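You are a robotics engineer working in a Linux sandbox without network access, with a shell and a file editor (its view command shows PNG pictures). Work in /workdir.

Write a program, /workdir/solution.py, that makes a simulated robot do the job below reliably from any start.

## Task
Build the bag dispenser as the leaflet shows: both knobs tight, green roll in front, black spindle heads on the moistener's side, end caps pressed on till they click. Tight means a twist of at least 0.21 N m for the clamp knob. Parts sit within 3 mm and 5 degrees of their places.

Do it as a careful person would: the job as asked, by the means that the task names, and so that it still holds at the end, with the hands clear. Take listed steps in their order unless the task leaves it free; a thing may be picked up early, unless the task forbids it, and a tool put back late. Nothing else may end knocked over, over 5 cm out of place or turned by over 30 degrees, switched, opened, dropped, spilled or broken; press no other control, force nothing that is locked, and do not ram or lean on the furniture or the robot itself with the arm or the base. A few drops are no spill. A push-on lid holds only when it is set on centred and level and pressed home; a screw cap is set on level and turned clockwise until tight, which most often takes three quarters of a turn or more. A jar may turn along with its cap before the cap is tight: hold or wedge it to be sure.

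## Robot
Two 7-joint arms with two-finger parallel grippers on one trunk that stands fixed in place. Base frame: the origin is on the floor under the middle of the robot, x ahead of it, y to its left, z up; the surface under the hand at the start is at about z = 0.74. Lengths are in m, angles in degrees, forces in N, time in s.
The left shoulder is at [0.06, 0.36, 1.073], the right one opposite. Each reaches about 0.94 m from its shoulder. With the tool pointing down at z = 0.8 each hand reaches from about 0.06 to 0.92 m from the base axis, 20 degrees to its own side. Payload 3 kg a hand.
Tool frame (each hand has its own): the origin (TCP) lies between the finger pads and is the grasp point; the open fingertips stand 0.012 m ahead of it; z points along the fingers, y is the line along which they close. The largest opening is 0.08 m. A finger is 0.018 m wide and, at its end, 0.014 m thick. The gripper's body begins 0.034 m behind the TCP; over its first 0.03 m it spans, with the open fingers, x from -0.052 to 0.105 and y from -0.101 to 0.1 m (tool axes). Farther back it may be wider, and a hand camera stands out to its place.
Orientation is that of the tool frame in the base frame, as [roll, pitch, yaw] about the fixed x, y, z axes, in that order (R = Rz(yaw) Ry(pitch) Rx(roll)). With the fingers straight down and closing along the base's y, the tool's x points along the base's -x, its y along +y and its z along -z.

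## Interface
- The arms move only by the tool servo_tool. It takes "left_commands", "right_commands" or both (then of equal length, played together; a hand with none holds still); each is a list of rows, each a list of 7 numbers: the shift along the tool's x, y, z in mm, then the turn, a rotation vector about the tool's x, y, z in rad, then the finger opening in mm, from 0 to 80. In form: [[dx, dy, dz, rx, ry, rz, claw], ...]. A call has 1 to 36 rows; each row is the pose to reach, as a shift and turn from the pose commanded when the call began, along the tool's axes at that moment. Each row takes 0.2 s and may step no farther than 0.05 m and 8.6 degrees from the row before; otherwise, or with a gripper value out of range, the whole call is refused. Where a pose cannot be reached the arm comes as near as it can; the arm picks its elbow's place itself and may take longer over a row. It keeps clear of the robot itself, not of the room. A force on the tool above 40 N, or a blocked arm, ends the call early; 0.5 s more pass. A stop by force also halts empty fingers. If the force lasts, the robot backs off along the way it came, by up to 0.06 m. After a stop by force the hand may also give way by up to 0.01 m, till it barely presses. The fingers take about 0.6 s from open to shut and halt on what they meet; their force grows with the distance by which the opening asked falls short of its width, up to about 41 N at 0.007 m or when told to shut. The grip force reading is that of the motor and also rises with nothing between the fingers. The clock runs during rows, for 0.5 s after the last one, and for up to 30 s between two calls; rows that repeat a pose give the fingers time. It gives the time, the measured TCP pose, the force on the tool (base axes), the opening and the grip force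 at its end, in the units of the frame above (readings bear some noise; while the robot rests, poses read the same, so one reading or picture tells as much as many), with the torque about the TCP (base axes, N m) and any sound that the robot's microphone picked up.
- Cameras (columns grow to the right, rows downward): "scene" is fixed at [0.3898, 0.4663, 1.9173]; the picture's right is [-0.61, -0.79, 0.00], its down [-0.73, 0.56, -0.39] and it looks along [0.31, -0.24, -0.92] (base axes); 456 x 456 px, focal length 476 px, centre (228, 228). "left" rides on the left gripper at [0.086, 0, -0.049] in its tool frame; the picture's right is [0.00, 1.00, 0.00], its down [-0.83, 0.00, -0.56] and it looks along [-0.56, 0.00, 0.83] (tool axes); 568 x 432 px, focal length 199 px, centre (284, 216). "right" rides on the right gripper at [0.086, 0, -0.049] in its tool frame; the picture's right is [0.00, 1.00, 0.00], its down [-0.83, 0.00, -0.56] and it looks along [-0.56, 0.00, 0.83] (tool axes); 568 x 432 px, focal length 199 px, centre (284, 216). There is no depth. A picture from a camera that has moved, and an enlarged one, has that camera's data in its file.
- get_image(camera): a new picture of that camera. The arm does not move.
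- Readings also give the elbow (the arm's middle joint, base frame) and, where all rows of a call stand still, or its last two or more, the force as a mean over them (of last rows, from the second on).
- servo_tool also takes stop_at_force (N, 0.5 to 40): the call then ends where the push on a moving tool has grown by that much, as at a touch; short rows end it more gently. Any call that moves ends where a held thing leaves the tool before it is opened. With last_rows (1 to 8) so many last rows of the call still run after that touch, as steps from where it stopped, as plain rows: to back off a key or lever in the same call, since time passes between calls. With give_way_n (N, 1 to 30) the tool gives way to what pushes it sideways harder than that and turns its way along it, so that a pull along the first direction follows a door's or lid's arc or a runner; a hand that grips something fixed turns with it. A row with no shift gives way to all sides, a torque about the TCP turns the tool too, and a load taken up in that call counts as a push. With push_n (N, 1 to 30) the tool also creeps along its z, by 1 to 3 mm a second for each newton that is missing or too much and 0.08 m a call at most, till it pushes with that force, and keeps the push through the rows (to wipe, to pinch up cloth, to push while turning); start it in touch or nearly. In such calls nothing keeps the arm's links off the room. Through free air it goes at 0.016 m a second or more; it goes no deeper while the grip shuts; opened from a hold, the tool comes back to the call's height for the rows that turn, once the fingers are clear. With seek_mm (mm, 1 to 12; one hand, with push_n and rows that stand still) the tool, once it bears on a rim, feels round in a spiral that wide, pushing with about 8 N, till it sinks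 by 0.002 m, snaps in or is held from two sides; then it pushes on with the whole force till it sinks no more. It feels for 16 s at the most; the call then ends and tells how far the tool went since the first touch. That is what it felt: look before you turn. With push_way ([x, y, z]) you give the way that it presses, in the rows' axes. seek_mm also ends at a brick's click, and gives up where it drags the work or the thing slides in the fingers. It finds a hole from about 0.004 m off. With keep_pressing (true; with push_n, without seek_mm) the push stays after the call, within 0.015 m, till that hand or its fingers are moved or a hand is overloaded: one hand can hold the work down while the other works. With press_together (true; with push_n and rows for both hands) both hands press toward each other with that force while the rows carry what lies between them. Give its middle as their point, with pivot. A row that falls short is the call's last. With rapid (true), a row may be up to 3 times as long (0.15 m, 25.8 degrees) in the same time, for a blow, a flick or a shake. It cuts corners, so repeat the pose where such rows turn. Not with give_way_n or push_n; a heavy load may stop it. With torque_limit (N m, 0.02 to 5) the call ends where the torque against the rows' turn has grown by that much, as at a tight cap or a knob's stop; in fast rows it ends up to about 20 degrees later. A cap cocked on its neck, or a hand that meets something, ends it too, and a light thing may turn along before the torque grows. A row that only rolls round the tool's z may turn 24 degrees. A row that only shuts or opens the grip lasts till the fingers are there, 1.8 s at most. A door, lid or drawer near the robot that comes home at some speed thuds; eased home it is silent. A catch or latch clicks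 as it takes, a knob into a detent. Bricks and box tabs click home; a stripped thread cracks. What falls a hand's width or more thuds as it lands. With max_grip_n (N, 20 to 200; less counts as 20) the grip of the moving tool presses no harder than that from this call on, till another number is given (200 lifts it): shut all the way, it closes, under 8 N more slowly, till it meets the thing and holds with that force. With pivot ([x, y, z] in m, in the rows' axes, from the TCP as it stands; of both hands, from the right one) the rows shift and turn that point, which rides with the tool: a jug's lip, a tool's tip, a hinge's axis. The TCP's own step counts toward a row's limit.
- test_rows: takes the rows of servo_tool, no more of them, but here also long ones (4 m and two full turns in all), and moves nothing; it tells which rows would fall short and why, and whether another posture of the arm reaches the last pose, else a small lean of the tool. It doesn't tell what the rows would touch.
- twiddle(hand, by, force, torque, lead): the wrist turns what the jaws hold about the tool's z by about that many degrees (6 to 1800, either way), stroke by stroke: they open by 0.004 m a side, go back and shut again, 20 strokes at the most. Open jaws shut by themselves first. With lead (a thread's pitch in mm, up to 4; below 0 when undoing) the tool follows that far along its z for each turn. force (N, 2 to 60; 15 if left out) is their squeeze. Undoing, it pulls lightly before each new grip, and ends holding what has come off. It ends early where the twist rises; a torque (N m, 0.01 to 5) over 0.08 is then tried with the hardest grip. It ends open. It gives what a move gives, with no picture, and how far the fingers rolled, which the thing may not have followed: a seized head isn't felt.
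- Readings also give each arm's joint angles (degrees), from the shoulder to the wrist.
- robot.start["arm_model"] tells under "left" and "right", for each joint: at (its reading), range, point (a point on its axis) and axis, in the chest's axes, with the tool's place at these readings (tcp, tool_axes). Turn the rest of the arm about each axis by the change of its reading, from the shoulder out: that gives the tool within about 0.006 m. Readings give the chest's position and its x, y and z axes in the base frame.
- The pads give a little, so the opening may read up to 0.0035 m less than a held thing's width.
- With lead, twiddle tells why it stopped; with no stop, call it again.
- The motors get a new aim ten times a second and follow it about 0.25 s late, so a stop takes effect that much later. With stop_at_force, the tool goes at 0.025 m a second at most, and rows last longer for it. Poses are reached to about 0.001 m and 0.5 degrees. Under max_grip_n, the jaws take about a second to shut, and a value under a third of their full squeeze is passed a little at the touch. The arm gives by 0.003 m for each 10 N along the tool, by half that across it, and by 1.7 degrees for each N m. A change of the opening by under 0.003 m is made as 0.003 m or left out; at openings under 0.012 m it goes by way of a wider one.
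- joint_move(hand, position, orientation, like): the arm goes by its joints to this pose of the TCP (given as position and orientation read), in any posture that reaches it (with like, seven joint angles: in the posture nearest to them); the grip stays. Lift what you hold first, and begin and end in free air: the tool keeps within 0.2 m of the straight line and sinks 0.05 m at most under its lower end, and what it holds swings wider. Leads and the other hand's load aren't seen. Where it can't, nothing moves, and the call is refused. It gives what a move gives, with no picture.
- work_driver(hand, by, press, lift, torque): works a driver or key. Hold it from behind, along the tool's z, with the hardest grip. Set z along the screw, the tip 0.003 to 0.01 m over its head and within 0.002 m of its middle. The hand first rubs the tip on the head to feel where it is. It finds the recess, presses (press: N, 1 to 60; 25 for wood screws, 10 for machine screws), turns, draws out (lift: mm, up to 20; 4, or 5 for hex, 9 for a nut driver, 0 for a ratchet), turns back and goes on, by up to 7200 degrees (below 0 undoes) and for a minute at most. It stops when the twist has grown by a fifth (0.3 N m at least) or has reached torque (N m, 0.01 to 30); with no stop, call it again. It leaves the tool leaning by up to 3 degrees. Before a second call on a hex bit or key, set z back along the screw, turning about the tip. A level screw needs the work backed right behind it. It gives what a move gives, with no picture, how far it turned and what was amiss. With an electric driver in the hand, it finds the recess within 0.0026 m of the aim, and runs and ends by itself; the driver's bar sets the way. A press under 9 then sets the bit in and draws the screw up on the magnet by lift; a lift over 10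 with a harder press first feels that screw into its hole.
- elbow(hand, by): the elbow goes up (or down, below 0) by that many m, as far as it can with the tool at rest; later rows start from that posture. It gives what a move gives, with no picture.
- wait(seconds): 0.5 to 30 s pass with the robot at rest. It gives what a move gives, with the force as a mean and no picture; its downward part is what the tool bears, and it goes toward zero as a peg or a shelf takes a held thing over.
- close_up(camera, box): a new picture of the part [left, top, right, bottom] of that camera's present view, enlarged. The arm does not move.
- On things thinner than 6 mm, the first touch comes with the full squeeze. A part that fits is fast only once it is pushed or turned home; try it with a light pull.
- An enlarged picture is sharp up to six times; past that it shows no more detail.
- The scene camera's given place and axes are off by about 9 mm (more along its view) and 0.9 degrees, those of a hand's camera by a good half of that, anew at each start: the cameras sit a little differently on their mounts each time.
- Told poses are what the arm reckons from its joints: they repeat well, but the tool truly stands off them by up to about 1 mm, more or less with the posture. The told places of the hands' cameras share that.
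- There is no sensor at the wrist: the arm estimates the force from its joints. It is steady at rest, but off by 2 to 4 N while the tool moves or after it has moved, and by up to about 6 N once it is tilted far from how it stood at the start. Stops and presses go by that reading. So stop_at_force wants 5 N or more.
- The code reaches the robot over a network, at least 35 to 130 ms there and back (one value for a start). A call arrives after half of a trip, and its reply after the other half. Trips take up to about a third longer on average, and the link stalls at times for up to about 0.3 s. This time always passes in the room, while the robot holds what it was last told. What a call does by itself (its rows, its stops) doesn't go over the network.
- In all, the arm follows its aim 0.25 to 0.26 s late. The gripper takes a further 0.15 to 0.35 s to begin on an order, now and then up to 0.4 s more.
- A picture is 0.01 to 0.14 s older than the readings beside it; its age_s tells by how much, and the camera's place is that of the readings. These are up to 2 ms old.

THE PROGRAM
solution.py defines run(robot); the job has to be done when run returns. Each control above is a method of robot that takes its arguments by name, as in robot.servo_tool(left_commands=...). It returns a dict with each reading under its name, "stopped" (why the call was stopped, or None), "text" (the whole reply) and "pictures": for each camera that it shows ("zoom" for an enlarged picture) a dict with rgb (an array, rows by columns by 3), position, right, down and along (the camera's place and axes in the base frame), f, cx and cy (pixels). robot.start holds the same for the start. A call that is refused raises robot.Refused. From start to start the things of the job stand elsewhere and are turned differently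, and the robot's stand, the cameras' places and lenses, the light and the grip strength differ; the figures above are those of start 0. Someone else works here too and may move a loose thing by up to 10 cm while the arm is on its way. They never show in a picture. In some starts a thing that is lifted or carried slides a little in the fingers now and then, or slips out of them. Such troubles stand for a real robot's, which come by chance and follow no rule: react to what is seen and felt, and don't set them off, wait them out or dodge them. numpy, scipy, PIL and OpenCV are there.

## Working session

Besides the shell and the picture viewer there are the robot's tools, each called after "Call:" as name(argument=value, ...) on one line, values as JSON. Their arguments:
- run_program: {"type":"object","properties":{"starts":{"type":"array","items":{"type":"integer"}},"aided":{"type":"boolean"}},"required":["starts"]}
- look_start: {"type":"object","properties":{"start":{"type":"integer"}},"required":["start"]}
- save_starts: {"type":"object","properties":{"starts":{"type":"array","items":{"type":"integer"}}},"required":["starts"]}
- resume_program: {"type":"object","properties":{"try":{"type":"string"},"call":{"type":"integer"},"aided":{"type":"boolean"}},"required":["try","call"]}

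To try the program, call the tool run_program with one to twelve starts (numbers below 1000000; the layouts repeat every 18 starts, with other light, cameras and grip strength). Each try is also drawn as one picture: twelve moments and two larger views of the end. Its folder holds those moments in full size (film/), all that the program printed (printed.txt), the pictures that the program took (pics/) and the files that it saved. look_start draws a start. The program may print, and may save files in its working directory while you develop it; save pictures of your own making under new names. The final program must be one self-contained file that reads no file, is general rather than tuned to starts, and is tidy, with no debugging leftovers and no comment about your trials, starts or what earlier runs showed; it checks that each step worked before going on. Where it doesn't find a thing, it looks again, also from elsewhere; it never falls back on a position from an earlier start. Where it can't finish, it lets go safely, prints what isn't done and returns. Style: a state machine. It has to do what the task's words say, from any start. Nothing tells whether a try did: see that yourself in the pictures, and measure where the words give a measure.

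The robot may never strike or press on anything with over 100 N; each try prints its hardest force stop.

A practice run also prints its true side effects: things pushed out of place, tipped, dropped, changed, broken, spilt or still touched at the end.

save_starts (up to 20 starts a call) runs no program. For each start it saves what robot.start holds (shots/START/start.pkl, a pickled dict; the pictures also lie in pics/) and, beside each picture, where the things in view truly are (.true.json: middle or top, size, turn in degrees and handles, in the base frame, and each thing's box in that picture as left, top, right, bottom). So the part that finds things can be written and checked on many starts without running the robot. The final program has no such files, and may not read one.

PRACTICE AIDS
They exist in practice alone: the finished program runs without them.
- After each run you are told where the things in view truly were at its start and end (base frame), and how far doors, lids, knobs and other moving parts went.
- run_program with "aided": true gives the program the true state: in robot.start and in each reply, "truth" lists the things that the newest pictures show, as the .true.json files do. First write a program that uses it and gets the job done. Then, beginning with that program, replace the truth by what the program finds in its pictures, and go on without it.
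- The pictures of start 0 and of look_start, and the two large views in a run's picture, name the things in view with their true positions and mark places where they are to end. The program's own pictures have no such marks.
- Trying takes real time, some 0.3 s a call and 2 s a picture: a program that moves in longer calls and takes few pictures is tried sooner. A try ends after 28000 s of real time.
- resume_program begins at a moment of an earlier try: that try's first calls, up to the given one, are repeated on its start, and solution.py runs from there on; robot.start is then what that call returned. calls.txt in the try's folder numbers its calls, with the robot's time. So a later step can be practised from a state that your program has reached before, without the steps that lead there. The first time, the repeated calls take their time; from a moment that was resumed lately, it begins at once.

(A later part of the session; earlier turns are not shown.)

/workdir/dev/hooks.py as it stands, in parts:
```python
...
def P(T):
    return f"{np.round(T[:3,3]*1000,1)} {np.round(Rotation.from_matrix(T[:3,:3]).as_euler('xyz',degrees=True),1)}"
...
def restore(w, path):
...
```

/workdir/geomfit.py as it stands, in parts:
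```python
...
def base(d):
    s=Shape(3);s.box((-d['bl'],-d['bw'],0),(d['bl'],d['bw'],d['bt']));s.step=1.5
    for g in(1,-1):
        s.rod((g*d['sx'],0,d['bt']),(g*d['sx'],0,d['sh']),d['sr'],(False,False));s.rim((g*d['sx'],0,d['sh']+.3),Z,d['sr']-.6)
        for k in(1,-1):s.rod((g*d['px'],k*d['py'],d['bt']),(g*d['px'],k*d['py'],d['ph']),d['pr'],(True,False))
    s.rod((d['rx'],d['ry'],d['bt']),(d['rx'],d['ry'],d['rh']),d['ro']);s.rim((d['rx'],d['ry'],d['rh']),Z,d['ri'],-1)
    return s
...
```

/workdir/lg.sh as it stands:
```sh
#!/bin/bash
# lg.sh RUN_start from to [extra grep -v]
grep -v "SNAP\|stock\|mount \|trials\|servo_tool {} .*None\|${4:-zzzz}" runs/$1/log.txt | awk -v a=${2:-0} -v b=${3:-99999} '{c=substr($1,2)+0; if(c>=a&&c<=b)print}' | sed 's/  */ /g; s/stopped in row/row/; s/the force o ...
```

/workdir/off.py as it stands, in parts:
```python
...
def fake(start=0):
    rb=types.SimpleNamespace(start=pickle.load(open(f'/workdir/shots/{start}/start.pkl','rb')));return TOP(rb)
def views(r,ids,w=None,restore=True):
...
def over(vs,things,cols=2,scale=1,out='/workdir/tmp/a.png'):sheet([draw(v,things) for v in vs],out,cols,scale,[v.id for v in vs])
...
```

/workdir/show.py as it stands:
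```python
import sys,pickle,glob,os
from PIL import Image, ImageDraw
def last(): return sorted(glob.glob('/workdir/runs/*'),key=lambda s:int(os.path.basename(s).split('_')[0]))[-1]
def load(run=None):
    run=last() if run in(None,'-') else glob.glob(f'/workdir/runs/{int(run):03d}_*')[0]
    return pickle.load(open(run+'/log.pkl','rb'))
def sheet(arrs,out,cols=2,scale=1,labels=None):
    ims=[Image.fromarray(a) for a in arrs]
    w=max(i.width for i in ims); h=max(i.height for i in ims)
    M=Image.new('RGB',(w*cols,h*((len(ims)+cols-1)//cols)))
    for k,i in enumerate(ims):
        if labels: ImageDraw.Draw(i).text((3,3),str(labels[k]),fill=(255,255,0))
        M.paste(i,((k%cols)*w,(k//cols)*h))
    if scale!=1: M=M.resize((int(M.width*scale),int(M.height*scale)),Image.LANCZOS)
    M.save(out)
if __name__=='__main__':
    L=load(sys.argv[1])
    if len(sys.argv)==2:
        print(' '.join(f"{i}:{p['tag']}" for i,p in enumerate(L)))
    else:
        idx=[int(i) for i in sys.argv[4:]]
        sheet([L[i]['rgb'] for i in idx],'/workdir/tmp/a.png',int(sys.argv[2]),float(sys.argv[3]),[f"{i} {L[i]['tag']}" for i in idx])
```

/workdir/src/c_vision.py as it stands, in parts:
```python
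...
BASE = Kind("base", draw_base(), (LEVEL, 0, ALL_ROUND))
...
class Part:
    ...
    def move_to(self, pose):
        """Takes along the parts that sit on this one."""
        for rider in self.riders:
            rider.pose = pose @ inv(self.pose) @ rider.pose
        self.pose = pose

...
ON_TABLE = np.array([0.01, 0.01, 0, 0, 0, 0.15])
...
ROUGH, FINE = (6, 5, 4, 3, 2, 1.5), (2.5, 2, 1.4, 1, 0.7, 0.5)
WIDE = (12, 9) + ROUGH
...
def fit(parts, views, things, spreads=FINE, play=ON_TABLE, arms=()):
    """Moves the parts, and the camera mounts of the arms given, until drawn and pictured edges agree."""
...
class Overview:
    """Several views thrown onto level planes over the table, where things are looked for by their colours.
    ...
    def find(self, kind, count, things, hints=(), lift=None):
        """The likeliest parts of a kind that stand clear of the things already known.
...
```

```bash
cd /workdir && W=220 ./lg.sh 060_start109 740 830; cat runs/060_start109/printed.txt | head -20
```

```text
[740 1610s v192] measure left end cap 0.85 [-0.41 1.61 0. ] [0. 0. 0.26]
[740 1610s v192] take end cap left [728.7 302.4 756.5] [180. 0. 88.7] [713.5 157.8 800. ] [180. -0. 88.5]
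[742 1615s v193] measure left end cap 0.86 [0.74 -0.11 0. ] [0. 0. -0.28]
[743 1620s v193] left servo_tool {'stop_at_force': 15} [728. 301.4 756.6] [179.9 0.1 88.3] F [0.9 -0.3 1.1] M [0.03 0. 0.27] w 38.1 0.0 | None {}
[749 1626s v194] measure left end cap held 0.78 [0.09 0.36 -0.22] [0.01 0.06 -0.04]
[753 1634s v196] sight base 0.86 [-0.2 0.21 -0.22] [0.02 -0.04 -0.04]
[755 1638s v196] right servo_tool {'stop_at_force': 6} [709. -15.9 797.1] [179.9 0.2 -91.3] F [-0.3 -0.3 -1.5] M [-0.09 -0.34 -0.09] w 0.0 27.8 | row 6 (right hand): touch
[758 1642s v198] sight base 0.79 [0.96 -0.03 0.28] [0.06 0.02 0.18] end cap 0.86 [-0.56 -0.01 0.31] [0. 0.29 -0.08]
[764 1647s v200] sight base 0.77 [0.47 0.17 -0.14] [0.03 -0.03 0.1 ] end cap 0.89 [0.22 0.01 -0.11] [0. -0.09 0. ]
[769 1655s v200] left servo_tool {'stop_at_force': 8} [713.8 157.5 801. ] [179.9 0.4 88.7] F [1.5 3. 2. ] M [-0.02 0.38 0.03] w 21.6 36.2 | None {}
[769 1655s v200] cap [-0.64 0.53 0.54]
[773 1658s v202] sight base 0.81 [0.09 0.18 0.07] [0.08 -0.24 -0.02] end cap 0.85 [1.28 0.12 1.6 ] [0. 0.08 -0.17]
[773 1658s v202] left end cap [1.39 -0.04 1.66]
[777 1662s v204] sight base 0.82 [0.02 -0.15 -0.31] [0.02 -0.02 0.06]
[779 1666s v204] left servo_tool {'stop_at_force': 6} [714.2 174.3 798. ] [179.7 0. 88.7] F [0.2 3.4 0. ] M [-0.19 0.16 0.08] w 0.0 27.8 | None {}
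[780 1667s v204] squeeze 8 [-0.6 6.5 0.5] [0.1 -5.5 -0.2] [-96.58 36.47 58.34] [94.18 35.42 57.26]
[781 1668s v204] squeeze 14 [-1.6 11.6 1.3] [-2.5 -11.2 1.5] [-96.68 36.37 58.44] [93.98 35.61 57.26]
[782 1670s v204] squeeze 19 [-0.5 15.2 1.3] [-1.9 -14.7 0.3] [-96.68 36.27 58.44] [93.98 35.61 57.26]
[783 1671s v204] squeeze 23 [1. 18.4 1.1] [-1.9 -18.4 0.7] [-96.78 36.17 58.54] [93.78 35.61 57.26]
[784 1672s v204] squeeze 26 [-1.1 22.1 0.4] [-4.3 -24.3 2.7] [-96.88 36.26 58.74] [93.59 35.3 57.56]
[785 1673s v204] squeeze 29 [-1.1 24.4 1.7] [-0.5 -25.6 0.4] [-95.88 36.19 59.14] [93.59 35.3 57.56]
[791 1678s v206] sight base 0.81 [-0.29 -0.12 -0.48] [0.01 0.02 -0.09] end cap 0.85 [2.21 0.02 1.82] [-0. -0.01 -0.07]
[791 1678s v206] cap True -0.8944266324012323
[791 1678s v206] take end cap left [758.9 433. 756.5] [-180. 0. -179.7] [677. 250. 756.5] [180. 0. -1.3]
[794 1691s v207] measure left end cap 0.9 [0.93 -0.3 0. ] [-0. -0. -175.83]
[794 1691s v207] take end cap left [759.2 434. 756.5] [180. 0. -175.5] [677. 250. 756.5] [-180. 0. 178.7]
[796 1693s v208] measure left end cap 0.84 [-0.01 -0.06 0. ] [0. 0. 0.27]
[797 1697s v208] left servo_tool {'stop_at_force': 15} [758.3 434.3 756. ] [-179.9 0.3 -175.5] F [2.2 1.1 0.1] M [-0.11 0.09 0.21] w 34.0 0.0 | None {}
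[803 1703s v209] measure left end cap held 0.83 [0.5 -0.53 0.51] [-0.15 -0.02 0.01]
[805 1708s v210] measure left end cap held 0.84 [1.6 0.21 -0.53] [0.1 0.13 -179.9 ]
[807 1716s v210] missed [1.79 -3.33 -5.11] [-1.44 -0.43 -1.33] chest axes: [[1.0, 0.0, -0.0001], [0.0, 1.0, -0.0001], [0.0001, 0.0001, 1.0]]
[808 1717s v210] missed [1.91 -3.44 -5.3 ] [-1.44 -0.23 -0.98] chest axes: [[1.0, 0.0, -0.0003], [0.0, 1.0, -0.0001], [0.0003, 0.0001, 1.0]]
[809 1718s v210] TROUBLE CAPS something is in the left hand's way
[809 1718s v210] STATE RECOVER
[811 1721s v211] measure left end cap held 0.84 [1.55 0.04 0.29] [0.04 -0. 179.99]
[812 1724s v211] left servo_tool {} [673.3 273.2 770.3] [144.3 -23.2 61.9] F [0.4 -0.9 3.7] M [0.05 0.19 0.2 ] w 20.0 36.2 | row 13 (left hand): the force on the tool passed its limit at 40 N (the readings are from after
[812 1724s v211] missed [-12.28 -1.41 11.8 ] [97.62 50.56 92.28] row 13 (left hand): the force on the tool passed its limit at 40 N (the readings are from after the stop); the commanded pose is now the measured one
[812 1724s v211] TROUBLE RECOVER the left hand did not get there: row 13 (left hand): the force on the tool passed its limit at 40 N (the readings are from after the stop); the commanded pose is now the measured one
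[812 1724s v211] STATE RECOVER
[814 1727s v212] measure left end cap held 0.79 [-0.03 -0.21 0.05] [-0.06 -0.01 -0.02]
[819 1733s v212] left servo_tool {'stop_at_force': 7} [676.8 274.4 756.7] [180. -0.1 54.6] F [0. 1.1 6.4] M [-0.19 0.08 0.09] w 20.0 36.0 | None {'stops so far': '1, the hardest at 40 N'}
[822 1737s v213] measure left end cap 0.81 [-0.36 0.95 0. ] [0. 0. -0.02]
[823 1744s v213] STATE SURVEY
While trying to press the end caps on: the end cap has slipped in the fingers.
While trying to press the end caps on: something is in the left hand's way.
While trying to clear the hands: the left hand did not get there: stopped in row 13 (left hand): the force on the tool passed its limit at 40 N (the readings are from after the stop); the commanded pose is now the measured one.
While trying to find all the parts: not found: base.
While trying to find all the parts: not found: base.
While trying to find all the parts: not found: base.
While trying to find all the parts: not found: base.
While trying to find all the parts: not found: base.
While trying to find all the parts: not found: base.
While trying to find all the parts: not found: base.
While trying to find all the parts: not found: base.
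Not done: press the end caps on; set the notice plate and the tongue bar in their notches; put the moistener in its ring; check the finished dispenser.
```

View /workdir/runs/060_start109/film.png

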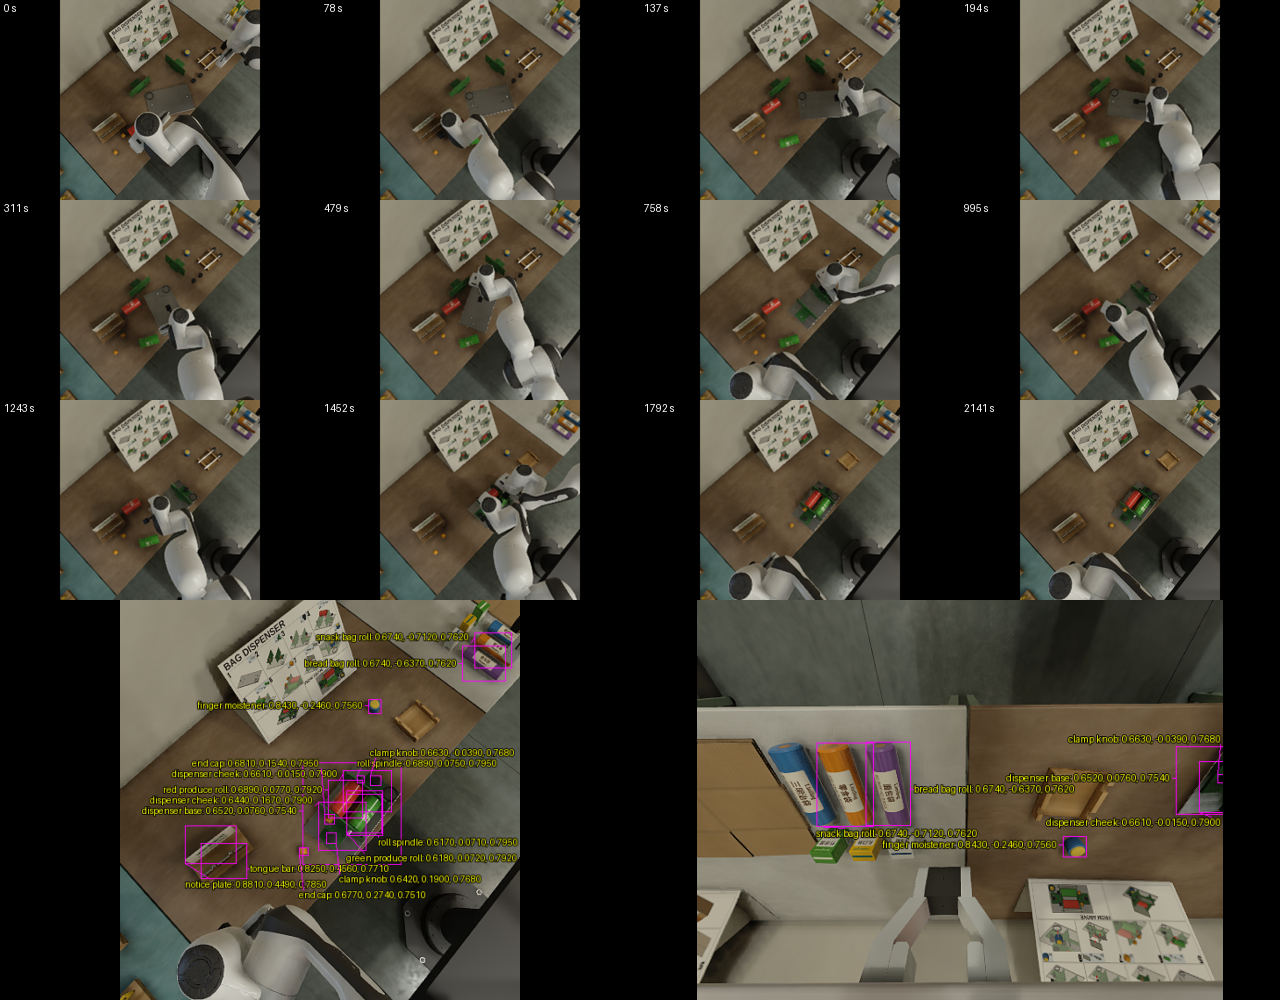

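```bash
cd /workdir && cat src/c_vision.py
```

```text
# ---------------------------------------------------------------- things

class Kind:
    def __init__(self, name, shape, *rests, falls=()):
        """Rests are the usual ways to lie and falls those after a drop: axes, height over the table, and turns to be tried."""
        self.name, self.shape = name, shape
        self.rests, self.falls = ([(frame((0, 0, lift * MM - (shape.cloud @ axes[2]).min()), axes), yaws)
                                   for axes, lift, yaws in ways] for ways in (rests, falls))


def tipped(axis, yaws, *angles):
    return [(rot(axis, angle), 0, yaws) for angle in angles]


LEVEL = np.eye(3)
ALL_ROUND, HALF_ROUND, CLOCK, NO_TURN = range(0, 360, 6), range(0, 180, 10), range(0, 360, 30), (0,)
PLATE_FALLS = tipped(X, ALL_ROUND, 90, 72, 108, 50, 130)
BASE = Kind("base", draw_base(), (LEVEL, 0, ALL_ROUND))
CHEEK = Kind("cheek", draw_cheek(), (LEVEL, 0, ALL_ROUND), falls=tipped(Y, ALL_ROUND, -97.4, 128.7))
KNOB = Kind("knob", draw_knob(), (LEVEL, 0, NO_TURN), falls=tipped(Y, CLOCK, 72.5, 90) + tipped(Y, NO_TURN, 180))
SPINDLE = Kind("spindle", draw_spindle(), (rot(Y, 2.3), 0, ALL_ROUND), (LEVEL, 14.3, ALL_ROUND), falls=tipped(Y, ALL_ROUND, 14, -12))
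RED_ROLL = Kind("red roll", draw_roll("red"), (LEVEL, 0, HALF_ROUND), falls=tipped(Y, NO_TURN, 90))
GREEN_ROLL = Kind("green roll", draw_roll("green"), (LEVEL, 0, HALF_ROUND), falls=tipped(Y, NO_TURN, 90))
CAP = Kind("end cap", draw_cap(), (LEVEL, -0.4, CLOCK), falls=tipped(Y, NO_TURN, 90, -90))
TONGUE = Kind("tongue bar", draw_tongue(), (LEVEL, 0, HALF_ROUND), falls=PLATE_FALLS)
NOTICE = Kind("notice plate", draw_plate([(78, 75)], 5), (LEVEL, 0, HALF_ROUND), falls=PLATE_FALLS)
MOISTENER = Kind("moistener", draw_moistener(), (LEVEL, 0, NO_TURN), falls=tipped(Y, CLOCK, 90) + tipped(Y, NO_TURN, 180))
REST = Kind("spindle rest", draw_rest(False), (LEVEL, 0, HALF_ROUND[:9]), (LEVEL, 0, HALF_ROUND[9:]))
FULL_REST = Kind("spindle rest", draw_rest(True), (LEVEL, 0, ALL_ROUND))
BLOCK = Kind("plate block", draw_block(False), (LEVEL, 0, HALF_ROUND))
FULL_BLOCK = Kind("plate block", draw_block(True), (LEVEL, 0, ALL_ROUND))
LEAFLET = Kind("leaflet", draw_leaflet(), (rot(Y, 30), 0, range(-30, 31, 3)))


class Part:
    def __init__(self, kind, pose):
        self.kind, self.shape, self.pose = kind, kind.shape, pose
        self.holder = None
        self.riders = []
        self.support = 0.0
        self.doubted = self.fast = False

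    @property
    def middle(self):
        return apply(self.pose, self.shape.middle)

    def move_to(self, pose):
        """Takes along the parts that sit on this one."""
        for rider in self.riders:
            rider.pose = pose @ inv(self.pose) @ rider.pose
        self.pose = pose

    def hides(self, points, eye):
        back = inv(self.pose)
        return self.shape.hides(apply(back, points), apply(back, eye), -0.75 * MM)

    def overlaps(self, other):
        if {self.kind, other.kind} in ({REST, SPINDLE}, {BLOCK, NOTICE}, {BLOCK, TONGUE}):
            return False
        return (np.linalg.norm(self.middle - other.middle) < 0.008
                or clearance(self.shape, self.pose, other.shape, other.pose) < -2 * MM)

    def turned(self, axes):
        """The pose with other axes and the same middle."""
        return frame(self.middle - axes @ self.shape.middle, axes)

    def lying(self, rest, turn=0.0):
        """The pose in a rest on the table that is most like the present one, or turned from that."""
        change = self.pose[:3, :3] @ rest[:3, :3].T
        pose = self.turned(rot(Z, heading(change[:2, 0] + (change[1, 1], -change[0, 1])) + turn) @ rest[:3, :3])
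        return shifted(pose, (TABLE + rest[2, 3] - pose[2, 3]) * Z)


# ---------------------------------------------------------------- pictures

OPPONENT = np.array([[0.577, 0.577, 0.577], [1.06, -1.06, 0], [0.61, 0.61, -1.22]], np.float32)
PLAIN = {"grey", "black", "plain"}
SHEENS = {"wood": ("table", 0.7), "green": ("grey", 0.5), "black": ("grey", 0.6)}
CELL = 0.004
AREA = ((0.46, -0.56), (1.12, 0.76))


class View:
    """One picture of a hand camera, with the pose of the tool that took it."""

    def __init__(self, arm, picture):
        self.arm, self.tool, self.hand = arm, arm.pose, draw_hand(round(arm.opening / MM), False)
        self.focal, self.centre = picture["f"], np.array([picture["cx"], picture["cy"]]) - 0.5
        self.rgb = np.asarray(picture["rgb"])

    @property
    def camera(self):
        return self.tool @ self.arm.mount

    def shades(self):
        return cv2.GaussianBlur(self.rgb.astype(np.float32) @ OPPONENT.T, (0, 0), 0.7)

    @property
    def tones(self):
        return np.log(cv2.GaussianBlur(self.rgb.astype(np.float32), (0, 0), 0.5) + 3)

    def masks(self):
        """Where each colour shows, judged against the table's own tone."""
        tones = self.tones - self.arm.table_tone
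        red, yellow, light = tones[..., 0] - tones[..., 1], tones[..., 1] - tones[..., 2], tones.mean(2)
        green, blue = (red < -0.3) & (yellow > -0.05), (red < -0.3) & (yellow < -0.33)
        plain = (red + yellow < -0.14 - 0.4 * (light + 0.45).clip(-0.4, 0)) & ~green & ~blue
        return {"green": green, "blue": blue, "grey": plain & (light > -0.3), "black": plain & (light < -0.3), "plain": plain,
                "red": (red > 0.3) & (yellow < 0.35 * red + 0.05),
                "orange": (red > -0.02) & (red < 0.7) & (yellow > 0.5 - 0.5 * light),
                "wood": (red > -0.08) & (red < 0.45) & (yellow > 0.11) & (yellow < 0.5 - 0.5 * light),
                "yellow": (red > -0.25) & (red < 0.1) & (yellow > 0.3) & (light > -0.2),
                "table": (np.abs(red) < 0.1) & (np.abs(yellow) < 0.15)}

    def mask(self, colours):
        return np.any([self.masks[colour] for colour in colours], axis=0).astype(np.float32)

    def past_hand(self):
        """The pixels that look past the hand."""
        height, width = self.rgb.shape[:2]
        pixels = np.stack(np.meshgrid(np.arange(2, width, 4), np.arange(2, height, 4)), axis=-1)
        far = apply(self.arm.mount, np.insert((pixels.reshape(-1, 2) - self.centre) / self.focal, 2, 1, axis=1))
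        blocked = self.hand.hides(far, self.arm.mount[:3, 3], 3 * MM).reshape(pixels.shape[:2])
        return cv2.resize(blocked.astype(np.uint8), (width, height), interpolation=cv2.INTER_NEAREST) == 0

    def covered_by(self, things):
        """The pixels in which some things appear."""
        covered = np.zeros(self.rgb.shape[:2], np.uint8)
        for thing in things:
            for solid in thing.shape.solids:
                pixels, local, _ = self.project(apply(thing.pose, solid.cloud()))
                pixels = pixels[local[:, 2] != 1].clip(-5000, 5000).astype(np.int32)
                if len(pixels):
                    cv2.fillConvexPoly(covered, cv2.convexHull(pixels), 1)
        return cv2.dilate(covered, np.ones((5, 5), np.uint8)) > 0

    def project(self, points):
        """Pixels of points, the points in the camera's frame, and which of them lie within the picture."""
        local = apply(inv(self.camera), points)
        ahead = local[:, 2] > 0.02
        local[~ahead, 2] = 1
        pixels = self.focal * local[:, :2] / local[:, 2:] + self.centre
        return pixels, local, ahead & ((pixels > 3) & (pixels < np.array(self.rgb.shape[1::-1]) - 4)).all(1)

    def shows(self, points, things):
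        """The same, without the points that the hand or a thing hides."""
        pixels, local, seen = self.project(points)
        seen[seen] = ~self.hand.hides(apply(inv(self.tool), points[seen]), self.arm.mount[:3, 3], 1.5 * MM)
        for thing in things:
            seen[seen] = ~thing.hides(points[seen], self.camera[:3, 3])
        return pixels, local, seen


def sample(image, pixels):
    pixels = pixels.astype(np.float32)
    return cv2.remap(image, pixels[..., 0], pixels[..., 1], cv2.INTER_LINEAR, borderMode=cv2.BORDER_REPLICATE)


def pick(image, pixels):
    columns, rows = np.round(pixels).astype(int).T
    return image[rows, columns]


def table_tone(views):
    points = np.stack(np.meshgrid(np.arange(0.6, 0.9, 0.01), np.arange(-0.4, 0.5, 0.01), [TABLE]), -1).reshape(-1, 3)
    found = []
    for view in views:
        pixels, _, seen = view.shows(points, [])
        found.append(pick(view.tones, pixels[seen]))
    return np.median(np.vstack(found), axis=0)


# ---------------------------------------------------------------- measuring by edges

ON_TABLE = np.array([0.01, 0.01, 0, 0, 0, 0.15])
IN_HAND = np.array([0.003, 0.002, 0.003, 0.015, 0.1, 0.015])
AS_SEEN = np.array([0.002, 0.002, 0.001, 0.004, 0.004, 0.015])
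ASTRAY = np.array([0.002, 0.002, 0.003, 0.01, 0.01, 0.015])
ANY_WAY = np.array([0.004, 0.004, 0.004, 0.06, 0.06, 0.06])
TUMBLED = np.array([0.01, 0.01, 0.008, 0.15, 0.15, 0.15])
MOUNT_PLAY = np.array([0.005, 0.005, 0.005, 0.01, 0.01, 0.01])
ROUGH, FINE = (6, 5, 4, 3, 2, 1.5), (2.5, 2, 1.4, 1, 0.7, 0.5)
WIDE = (12, 9) + ROUGH


def nearest_edges(view, pixels, normals, spread, paint, outline):
    """Offset and strength of the likeliest edge along each normal; an outline should have its paint inside."""
    reach = int(min(40, 2.5 * spread.max())) + 1
    steps = np.arange(-reach - 2, reach + 3)
    along = pixels[:, None] + steps[:, None] * normals[:, None]
    sideways = (normals[:, ::-1] * (-1.5, 1.5))[:, None]
    profile = sum(sample(view.shades, along + k * sideways) for k in (-1, 0, 1)) / 3
    slope = np.linalg.norm(profile[:, 2:] - profile[:, :-2], axis=2)
    before, middle, after = slope[:, :-2], slope[:, 1:-1], slope[:, 2:]
    strength = (middle >= before) * (middle > after) * (middle > 3.5) * middle ** 2 / (middle ** 2 + 60)
    inside = sample(paint, along)
    strength[outline] *= 0.35 + 0.65 * (inside[:, :-4] - inside[:, 4:]).clip(0)[outline]
    best = (strength * np.exp(-0.5 * (steps[2:-2] / spread[:, None]) ** 2)).argmax(1)
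    a, b, c, strength = (values[np.arange(len(best)), best] for values in (before, middle, after, strength))
    return steps[2:-2][best] + 0.5 * (a - c) / np.minimum(a - 2 * b + c, -1e-6), strength


def edge_readings(view, part, things, spread):
    """A part's visible edge points, the pixels per metre by which they move, and where the picture has them."""
    points, tangents, outward = part.shape.seen_from(apply(inv(part.pose), view.camera[:3, 3]))
    points = apply(part.pose, points)
    pixels, local, seen = view.shows(points, things)
    if seen.sum() < 4:
        return None
    into_camera = view.camera[:3, :3].T @ part.pose[:3, :3]
    local, outward = local[seen], outward[seen] @ into_camera.T
    plane = np.cross(local, tangents[seen] @ into_camera.T)
    plane *= np.where((plane * outward).sum(1) < 0, -1, 1)[:, None] / (np.hypot(*plane[:, :2].T)[:, None] + 1e-12)
    scale = view.focal / local[:, 2]
    spread = np.maximum(spread * MM * scale, 1.0)
    paint = view.mask(part.shape.colours)
    offsets, strength = nearest_edges(view, pixels[seen], plane[:, :2], spread, paint, outward.any(1))
    return points[seen], plane * scale[:, None] @ view.camera[:3, :3].T, offsets, strength, spread


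def leverage(handle, points, gradients):
    """How the offsets change with a small twist in the frame of handle."""
    gradients = gradients @ handle[:3, :3]
    return np.c_[gradients, np.cross(apply(inv(handle), points), gradients)]


def fit(parts, views, things, spreads=FINE, play=ON_TABLE, arms=()):
    """Moves the parts, and the camera mounts of the arms given, until drawn and pictured edges agree."""
    members = [(k, member) for k, part in enumerate(parts) for member in (part, *part.riders)]
    things = list(dict.fromkeys([member for _, member in members] + list(things)))
    plays = np.concatenate([IN_HAND if part.holder else play for part in parts] + [MOUNT_PLAY] * len(arms))
    moved, owners, hits = np.zeros(len(plays)), np.zeros(0), np.zeros(0)
    for spread in spreads:
        handles = [part.holder.pose if part.holder else frame(part.middle) for part in parts]
        blocks = []
        for view, (number, (k, member)) in itertools.product(views, enumerate(members)):
            readings = edge_readings(view, member, things, spread)
            if readings:
                rows = np.zeros((len(readings[0]), len(parts) + len(arms), 6))
                rows[:, k] = leverage(handles[k], *readings[:2])
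                if view.arm in arms:
                    rows[:, len(parts) + arms.index(view.arm)] = -leverage(view.camera, *readings[:2])
                blocks.append((rows.reshape(len(rows), -1) * plays, *readings[2:], np.full(len(rows), number)))
        if not blocks:
            break
        rows, offsets, strength, widths, owners = map(np.concatenate, zip(*blocks))
        step = np.zeros(len(plays))
        for _ in range(6):
            misses = 2 * (offsets - rows @ step) / widths
            weights = 0.4 * strength / (1 + misses ** 2) ** 2 / np.maximum(widths, 1.4) ** 2
            step = np.linalg.solve((rows.T * weights) @ rows + np.eye(len(step)), rows.T @ (weights * offsets) - moved)
        moved += step
        hits = (np.abs(misses) < 1.6) * np.minimum(strength / 0.3, 1)
        twists = [twist(values) for values in (step * plays).reshape(-1, 6)]
        for part, handle, change in zip(parts, handles, twists):
            part.move_to(handle @ change @ inv(handle) @ part.pose)
        for arm, change in zip(arms, twists[len(parts):]):
            arm.mount = arm.mount @ change
    for number, (_, member) in enumerate(members):
        own = owners == number
        member.support = hits[own].sum() / (own.sum() + 10) * painted(member, views, things)
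    for part in parts:
        part.support = max(member.support for member in (part, *part.riders))


def fit_best(part, poses, views, things, spreads, play):
    """Fits a part from each of some poses, and leaves it where the pictures support it best."""
    trials = []
    for pose in poses:
        part.move_to(pose)
        fit([part], views, things, spreads, play)
        trials.append((part.support, part.pose))
    part.support, pose = max(trials, key=lambda trial: trial[0])
    part.move_to(pose)
    if len(trials) > 1: log('   trials', part.kind.name, np.array([t[0] for t in trials]))  # DEV


def painted(part, views, things):
    """The share of a part's visible body that has the right colour.

    Of a plate only the top counts, as its sides mirror the table. What shines has another colour, which counts in part.
    """
    shape, others, found = part.shape, [thing for thing in things if thing is not part], []
    for solid, view in itertools.product(shape.solids, views):
        if solid.colour:
            points = solid.top(part.pose[2, :3]) if solid.colour == "plain" else solid.cloud()
            points = 0.7 * points + 0.3 * points.mean(0)
            pixels, _, seen = view.shows(apply(part.pose, points), others)
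            rays = apply(inv(part.pose), view.camera[:3, 3]) - points
            for cover in shape.solids:
                if cover is not solid and (cover.colour != solid.colour or cover.colour == "plain"):
                    seen &= ~cover.cuts(points, rays, -0.2 * MM)
            alike = solid.colour in PLAIN and len(PLAIN & set(shape.colours)) > 1
            sheen, share = SHEENS.get(solid.colour, (solid.colour, 0))
            found.extend(np.maximum(pick(view.masks["plain" if alike else solid.colour], pixels[seen]), share * pick(view.masks[sheen], pixels[seen])))
    return np.mean(found) if found else 0.0


# ---------------------------------------------------------------- finding by colour

TableTop = collections.namedtuple("TableTop", "front right left")


def footprints(things):
    """For each cell of the table, the distance to the nearest of the things."""
    free = np.ones(np.ceil(np.diff(AREA, axis=0)[0] / CELL).astype(int) + (60, 0), np.uint8)
    for thing in things:
        for solid in thing.shape.solids:
            cells = np.round((apply(thing.pose, solid.cloud())[:, :2] - AREA[0]) / CELL).astype(np.int32)
            cv2.fillConvexPoly(free, cv2.convexHull(cells[:, ::-1].copy()), 0)
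    return cv2.distanceTransform(free, cv2.DIST_L2, 5) * CELL


class Overview:
    """Several views thrown onto level planes over the table, where things are looked for by their colours.

    Once things are known, it does not count where one of them, or the floor, shows in the colour looked for.
    """

    def __init__(self, views, top=None, known=()):
        self.views, self.known = views, known
        self.grid = np.stack(np.meshgrid(*(np.arange(a, b, CELL) for a, b in zip(*AREA)), indexing="ij"), axis=-1)
        self.evidence, self.fresh = functools.cache(self.evidence), functools.cache(self.fresh)
        self.top = top or self.table_top()

    def fresh(self, view, colour):
        colours = PLAIN if colour in PLAIN else {colour}
        return view.masks[colour] & ~view.covered_by([thing for thing in self.known if colours & set(thing.shape.colours)])

    def evidence(self, colour, level):
        """For each cell at a level, the share of the views in which it has a colour."""
        points = np.insert(self.grid.reshape(-1, 2), 2, TABLE + level * CELL, axis=1)
        votes, looks = np.zeros((2, len(points)), np.float32)
        for view in self.views:
            pixels, local, seen = view.project(points)
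            weights = pick(view.past_hand, pixels[seen]) * 0.09 / (local[seen] ** 2).sum(1)
            if self.known and colour in PLAIN:
                eye = view.camera[:3, 3]
                weights *= self.over_table(eye + (points[seen] - eye) * (eye[2] - TABLE) / (eye[2] - points[0, 2]), 0.005)
            votes[seen] += weights * pick(self.fresh(view, colour), pixels[seen])
            looks[seen] += weights
        return (votes / (looks + 0.1)).reshape(self.grid.shape[:2])

    def over_table(self, points, inset):
        x, y = points[..., 0], points[..., 1]
        return (x > self.top.front + inset) & (y > self.top.right + inset) & (y < self.top.left - inset)

    def table_top(self):
        xs, ys = self.grid[:, 0, 0], self.grid[0, :, 1]
        cover = self.evidence("table", 0)[:, np.abs(ys) < 0.3].mean(1)
        front = xs[np.argmax(cover > 0.6 * cover.max())]
        sides = ys[self.evidence("table", 0)[xs > front].mean(0) > 0.3]
        return TableTop(front, sides.min(), sides.max())

    def stencils(self, shape, rest):
        """Slices through a shape: each asks for its colour inside, and for none of it just outside."""
        span = int(np.linalg.norm(apply(rest, shape.cloud)[:, :2], axis=1).max() / CELL) + 5
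        cells = np.mgrid[-span:span + 1, -span:span + 1].reshape(2, -1).T * CELL
        for colour in shape.colours:
            heights = np.concatenate([apply(rest, solid.cloud())[:, 2] for solid in shape.solids if solid.colour == colour])
            levels = [0.68] if colour == "plain" else [0.04, 0.45, 0.85] if np.ptp(heights) > 0.025 else [0.5]
            beside = np.inf
            for height in heights.min() + np.ptp(heights) * np.array(levels):
                away = shape.distance(apply(inv(rest), np.insert(cells, 2, height, axis=1)), colour)
                beside = np.minimum(beside, away)
                inside, outside = away < 1.5 * MM, (beside > 3 * MM) & (beside < 12 * MM)
                stencil = (inside / inside.sum() - 0.6 * outside / outside.sum()) / len(levels) / len(shape.colours)
                yield self.evidence(colour, round(height / CELL)), stencil.reshape(2 * span + 1, -1).astype(np.float32)

    def peaks(self, shape, rest, yaws, count, allowed):
        stencils = list(self.stencils(shape, rest))
        size = len(stencils[0][1])
        best, best_yaw = np.zeros((2, *self.grid.shape[:2]), np.float32)
        for yaw in yaws:
            turn = cv2.getRotationMatrix2D((size // 2, size // 2), yaw, 1)
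            score = sum(cv2.filter2D(evidence, -1, cv2.warpAffine(stencil, turn, (size, size)), borderType=cv2.BORDER_REPLICATE)
                        for evidence, stencil in stencils)
            best_yaw[score > best], best = yaw, np.maximum(best, score)
        best[~allowed] = 0
        for _ in range(count):
            cell = np.unravel_index(best.argmax(), best.shape)
            if best[cell] > 0.1:
                yield best[cell], flat(*self.grid[cell], best_yaw[cell]) @ rest
            best[np.linalg.norm(self.grid - self.grid[cell], axis=2) < max(0.025, min(0.05, shape.radius / 2))] = 0

    def bears(self, part, things):
        """Whether a part is over the table and rests on something."""
        height = apply(part.pose, part.shape.cloud)[:, 2].min() - TABLE
        gaps = [clearance(part.shape, part.pose, thing.shape, thing.pose) for thing in things]
        return self.over_table(part.middle, 0.0) and -0.005 < min([height] + gaps) < 0.004

    def find(self, kind, count, things, hints=(), lift=None):
        """The likeliest parts of a kind that stand clear of the things already known.

        With a lift, they may have fallen in any way, onto something of about that height. Hints are poses to try too.
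        """
        allowed = self.over_table(self.grid - (0.1, 0), 0.2) if kind is LEAFLET else self.over_table(self.grid, 0.0)
        if not lift:
            allowed &= footprints([thing for thing in things if lift is None or thing.kind not in (BASE, REST)])[:len(allowed)] > 0
        rests = kind.rests if lift is None else [(shifted(rest, lift * Z), yaws) for rest, yaws in kind.rests + kind.falls]
        peaks = [peak for rest, yaws in rests for peak in self.peaks(kind.shape, rest, yaws, count + 4, allowed)]
        peaks = sorted(peaks, key=lambda peak: -peak[0])[:4 * count + 6]
        if kind in (BASE, FULL_BLOCK):
            peaks += [(0.9 * score, pose @ drawn(0, 0, 0, 180)) for score, pose in peaks]
        guesses = [(score, Part(kind, pose)) for score, pose in peaks + [(peaks[0][0] if peaks else 1, hint) for hint in hints]]
        for _, guess in guesses:
            fit([guess], self.views, things, ROUGH, ON_TABLE if lift is None else TUMBLED)
        if globals().get('SHOW'): print(kind.name[-5:], [(round(float(s), 2), round(float(g.support), 2)) for s, g in sorted(guesses, key=lambda o: -o[0] * o[1].support)[:count + 1]], end=' ')  # DEV
        found = []
        for _, guess in sorted(guesses, key=lambda option: -option[0] * option[1].support):
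            if (guess.support > 0.15 and (lift is None or self.bears(guess, things))
                    and not any(guess.overlaps(thing) for thing in things + found)):
                found.append(guess)
        return found[:count]
```

```bash
cd /workdir && cat off.py dev/hooks.py; W=200 ./lg.sh 060_start109 823 880 | head -30; ls runs/060_start109/s | tail -12
```

```text
# offline helpers: exec the sources, load logged views
import glob,os,sys,pickle,json,types
exec(''.join(open(f).read() for f in sorted(glob.glob('/workdir/src/*.py'))))
exec(open('/workdir/dev/hooks.py').read())
from show import sheet
TOP=[c for c in list(globals().values()) if isinstance(c,type) and issubclass(c,World)][-1]
def rundir(r):
    if r in(None,'-'):return sorted(glob.glob('/workdir/runs/*'),key=lambda s:int(os.path.basename(s).split('_')[0]))[-1]
    r=str(r).split('.')
    return sorted(glob.glob(f'/workdir/runs/{int(r[0]):03d}_*'+(f'start{r[1]}' if r[1:] else '')))[0]
def fake(start=0):
    rb=types.SimpleNamespace(start=pickle.load(open(f'/workdir/shots/{start}/start.pkl','rb')));return TOP(rb)
def views(r,ids,w=None,restore=True):
    w=w or fake();out=[]
    for i in ids:
        d=pickle.load(open(f'{rundir(r)}/v/{i:03d}.pkl','rb'));a=getattr(w,d['name']);a.pose=d['tool'];a.opening=d['opening']
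        if restore:
            a.mount=d['mount'];a.table_tone=d['tone'];w.things=[Part(KINDS[n],p) for n,p,h in d['things']]
            for t,(n,p,h) in zip(w.things,d['things']):t.holder=h and getattr(w,h)
        v=View(a,dict(rgb=d['rgb'],f=d['f'],cx=d['c'][0]+.5,cy=d['c'][1]+.5));v.id=i;out.append(v)
    return w,out
def draw(v,things,r=10):
    im=v.rgb.copy()
    for t in things:
        p=apply(t.pose,t.shape.seen_from(apply(inv(t.pose),v.camera[:3,3]))[0]);px,_,ok=v.shows(p,things)
        for u in px[ok]:cv2.circle(im,(int(u[0]*16),int(u[1]*16)),r,(255,0,255),-1,cv2.LINE_AA,4)
    return im
def over(vs,things,cols=2,scale=1,out='/workdir/tmp/a.png'):sheet([draw(v,things) for v in vs],out,cols,scale,[v.id for v in vs])
def truth(s):
    T={}
    for c in ['scene','left','right']:
        for t in json.load(open(f'/workdir/shots/{s%18}/pics/000_{c}.true.json'))['things']:T[(t['name'],tuple(t['centre']))]=t
    return list(T.values())
if __name__=='__main__':
    # off.py RUN cols scale [raw] ids..  : logged views with the model as it stood when each was taken
    raw='raw' in sys.argv;ids=[int(a) for a in sys.argv[4:] if a!='raw'];ims=[]
    for i in ids:
        w,(v,)=views(sys.argv[1],[i]);ims.append(v.rgb if raw else draw(v,w.things))
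    sheet(ims,'/workdir/tmp/a.png',int(sys.argv[2]),float(sys.argv[3]),ids)
COL=dict(table=(90,60,40),grey=(220,220,220),black=(60,60,160),wood=(200,170,90),green=(0,200,0),blue=(0,200,255),red=(255,0,0),orange=(255,140,0))
def maskim(v):
    im=np.zeros_like(v.rgb)
    for k,c in COL.items():im[v.masks[k]]=c
    im[~v.past_hand]//=3
    return im
def true_world(s):
    w=fake(s%18);w.top=TableTop(.552,-.5,.65)
    for t in truth(s):
        n,c,y=t['name'],t['centre'],t['yaw'];F=flat(c[0],c[1],y)
        k={'dispenser base':(BASE,drawn(0,0,0)),'dispenser cheek':(CHEEK,drawn(-28.5,0,0)),'clamp knob':(KNOB,drawn(0,0,0)),'roll spindle':(SPINDLE,drawn(0,-63,26,90) if np.cos(np.radians(y))>0 else drawn(0,63,26,-90)),
           'red produce roll':(RED_ROLL,drawn(0,0,25.8,90)),'green produce roll':(GREEN_ROLL,drawn(0,0,25.8,90)),'finger moistener':(MOISTENER,drawn(0,0,0)),'end cap':(CAP,drawn(0,0,11.2,90)),
           'spindle rest':(REST,drawn(0,0,0)),'tongue bar':(FULL_BLOCK,drawn(0,28,0))}.get(n)
        if k:w.things.append(Part(k[0],F@k[1]))
    w.things.append(Part(LEAFLET,flat(.96,-.05,0)@LEAFLET.rests[0][0]))
    w.base=w.all_of(BASE)[0]
    if w.all_of(FULL_BLOCK):
        n=len(w.things);w.unpack(Part(REST,np.eye(4)),w.all_of(FULL_BLOCK)[0]);w.things=w.things[:-3]
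    return w


# ================= DEV HOOKS =================
import pickle, os, time as _time
np.set_printoptions(suppress=True, precision=2, linewidth=200)
DEV = dict(world=None, n=0, calls=0, t=0)
KINDS = {k.name: k for k in list(globals().values()) if isinstance(k, Kind) and k not in (FULL_BLOCK, FULL_REST)}
def P(T):
    return f"{np.round(T[:3,3]*1000,1)} {np.round(Rotation.from_matrix(T[:3,:3]).as_euler('xyz',degrees=True),1)}"
def D(T):
    v = untwist(T); return f"{np.round(v[:3]*1000,2)} {np.round(np.degrees(v[3:]),2)}"
def log(*a): print(f"[{DEV['calls']} {DEV['t']:.0f}s v{DEV['n']}]", *a, flush=True)
_look = Arm.look
def look(self, *a, **k):
    v = _look(self, *a, **k); DEV['calls'] += 1
    os.makedirs('v', exist_ok=True); w = DEV['world']
    pickle.dump(dict(rgb=v.rgb, f=v.focal, c=v.centre, tool=v.tool, name=self.name, opening=self.opening, mount=self.mount, tone=self.table_tone,
                     things=[(t.kind.name, t.pose, t.holder and t.holder.name) for t in w.things] if w else []), open(f"v/{DEV['n']:03d}.pkl", 'wb'))
    v.id = DEV['n']; DEV['n'] += 1
    return v
Arm.look = look
_call = Arm.call
def call(self, control, **k):
    r = _call(self, control, **k); DEV['calls'] += 1; DEV['t'] = r['time_s']
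    opts = {a: b for a, b in k.items() if 'commands' not in a}
    if r['stopped'] or r.get('heard') or opts or DEV.get('verbose'):
        log('   ', self.name, control, opts, P(self.pose), 'F', self.force, 'M', self.torque, 'w', round(self.opening*1000,1), r[self.name+'_finger_force'], '|', r['stopped'], {a: b for a, b in r.items() if a not in DEV['keys'] and 'joints allow' not in a and 'stopped in' not in a and 'mean force' not in a})
    return r
Arm.call = call
_winit = World.__init__
def winit(self, robot):
    _winit(self, robot); DEV['world'] = self; DEV['keys'] = set(robot.start) | {'truth'}
World.__init__ = winit
def report(w):
    for t in w.things: log('    stock', t.kind.name, np.round(t.middle*1000,1), P(t.pose), round(t.support,2))
    for a in w.arms: log('    mount', a.name, D(inv(MOUNT) @ a.mount))
def snap(w, tag):
    """state for resume_program, keyed by the number of calls made so far"""
    idx = {id(t): k for k, t in enumerate(w.things)}
    st = dict(top=tuple(w.top), things=[(t.kind.name, t.kind is FULL_BLOCK, t.pose, t.holder and t.holder.name, [idx[id(r)] for r in t.riders]) for t in w.things],
              arms=[(a.mount, a.table_tone, a.claw, a.width, a.pose, a.opening) for a in w.arms], calls=DEV['calls'], extra=dict(fast=[k for k, t in enumerate(w.things) if t.fast], home=w.block_home))
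    os.makedirs('s', exist_ok=True); pickle.dump(st, open(f"s/{DEV['calls']}.pkl", 'wb')); log('SNAP', tag)
def restore(w, path):
    st = pickle.load(open(path, 'rb')); w.top = TableTop(*st.get('top', (0.552,-.5,.65))); DEV['calls'] = st['calls']
    w.things = [Part(BLOCK if n == 'plate block' else KINDS[n], p) for n, full, p, h, r in st['things']]
    for t, (n, full, p, h, r) in zip(w.things, st['things']):
        t.riders = [w.things[k] for k in r]
        if h: t.holder = getattr(w, h); t.holder.load = t
    for a, v in zip(w.arms, st['arms']): a.mount, a.table_tone, a.claw, a.width, a.pose, a.opening = v
    w.base = w.all_of(BASE)[0]
    w.block = w.all_of(BLOCK)[0]
    w.block_home = st['extra']['home']
    for k in st['extra']['fast']: w.things[k].fast = True
_ainit = Arm.__init__
def ainit(self, robot, name):
    if name + '_position' not in robot.start:
        robot.start.update({h + k: v for h in HANDS for k, v in (('_position', [0,0,0]), ('_orientation', [0,0,0]), ('_gripper_width', 0.0), ('_contact_force', [0,0,0]), ('_torque', [0,0,0]), ('_joint angles', [0]*7))})
    _ainit(self, robot, name)
Arm.__init__ = ainit
_measure = World.measure
def measure(self, arm, part, *a, **k):
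    b = part.pose; ok = _measure(self, arm, part, *a, **k)
    log('   measure', arm.name, part.kind.name, 'held' if part.holder else '', round(part.support, 2), D(inv(b) @ part.pose))
    return ok
World.measure = measure
import builtins
_out = open('log.txt', 'w') if __name__ != '__main__' and 'TOP' not in globals() and not os.path.exists('/workdir/tmp/offline.%d' % os.getpid()) and os.getcwd() != '/workdir' else None
def log(*a):
    line = ' '.join(map(str, (f"[{DEV['calls']} {DEV['t']:.0f}s v{DEV['n']}]", *a)))
    print(line, file=_out, flush=True)
[823 1744s v213] STATE SURVEY
[840 1778s v221] TROUBLE SURVEY not found: base
[840 1778s v221] STATE RECOVER
[841 1792s v221] STATE SURVEY
[858 1826s v229] TROUBLE SURVEY not found: base
[858 1826s v229] STATE RECOVER
[859 1843s v229] STATE SURVEY
[876 1878s v237] TROUBLE SURVEY not found: base
[876 1878s v237] STATE RECOVER
[877 1896s v237] STATE SURVEY
876.pkl
877.pkl
894.pkl
895.pkl
912.pkl
914.pkl
931.pkl
932.pkl
949.pkl
950.pkl
967.pkl
968.pkl
```

```bash
cd /workdir && cat > t20.py <<'EOF'
from off import *
import time
w=fake(109%18); restore(w,'/workdir/runs/060_start109/s/823.pkl')
_,vs=views('60.109',range(213,221),w,restore=False)
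print('base',P(w.base.pose), [r.kind.name for r in w.base.riders])
ov=Overview(vs,w.top)
others=[t for t in w.things if t is not w.base and t not in w.base.riders]
SHOW=1
g=ov.find(BASE,1,others); print([ (P(x.pose),x.support) for x in g])
before=w.base.pose
for sp in (ROUGH,WIDE,(20,16)+WIDE):
    w.base.move_to(before); t=time.time()
    fit([w.base],vs,others,sp,ON_TABLE); print(sp,P(w.base.pose),w.base.support,[round(r.support,2) for r in w.base.riders],time.time()-t)
over(vs[:8],w.things,3,0.75)
EOF
python3 t20.py
```

```text
base [675.5  78.7 739.5] [  0.    0.  -91.3] ['cheek', 'cheek', 'knob', 'knob', 'spindle', 'red roll', 'spindle', 'green roll', 'end cap']
[]
(6, 5, 4, 3, 2, 1.5) [669.5  77.7 739.5] [  0.    0.  -89.8] 0.237950489391509 [np.float64(0.2), np.float64(0.14), np.float64(0.11), np.float64(0.03), np.float64(0.09), np.float64(0.09), np.float64(0.07), np.float64(0.12), np.float64(0.0)] 2.3652114868164062
(12, 9, 6, 5, 4, 3, 2, 1.5) [655.3  76.6 739.5] [  0.    0.  -86.2] 0.7845267226015431 [np.float64(0.49), np.float64(0.29), np.float64(0.78), np.float64(0.18), np.float64(0.69), np.float64(0.27), np.float64(0.57), np.float64(0.35), np.float64(0.19)] 3.4876134395599365
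(20, 16, 12, 9, 6, 5, 4, 3, 2, 1.5) [652.7  76.5 739.5] [  0.    0.  -84.8] 0.8205115818761977 [np.float64(0.68), np.float64(0.69), np.float64(0.82), np.float64(0.63), np.float64(0.52), np.float64(0.54), np.float64(0.6), np.float64(0.62), np.float64(0.49)] 4.67651629447937
```

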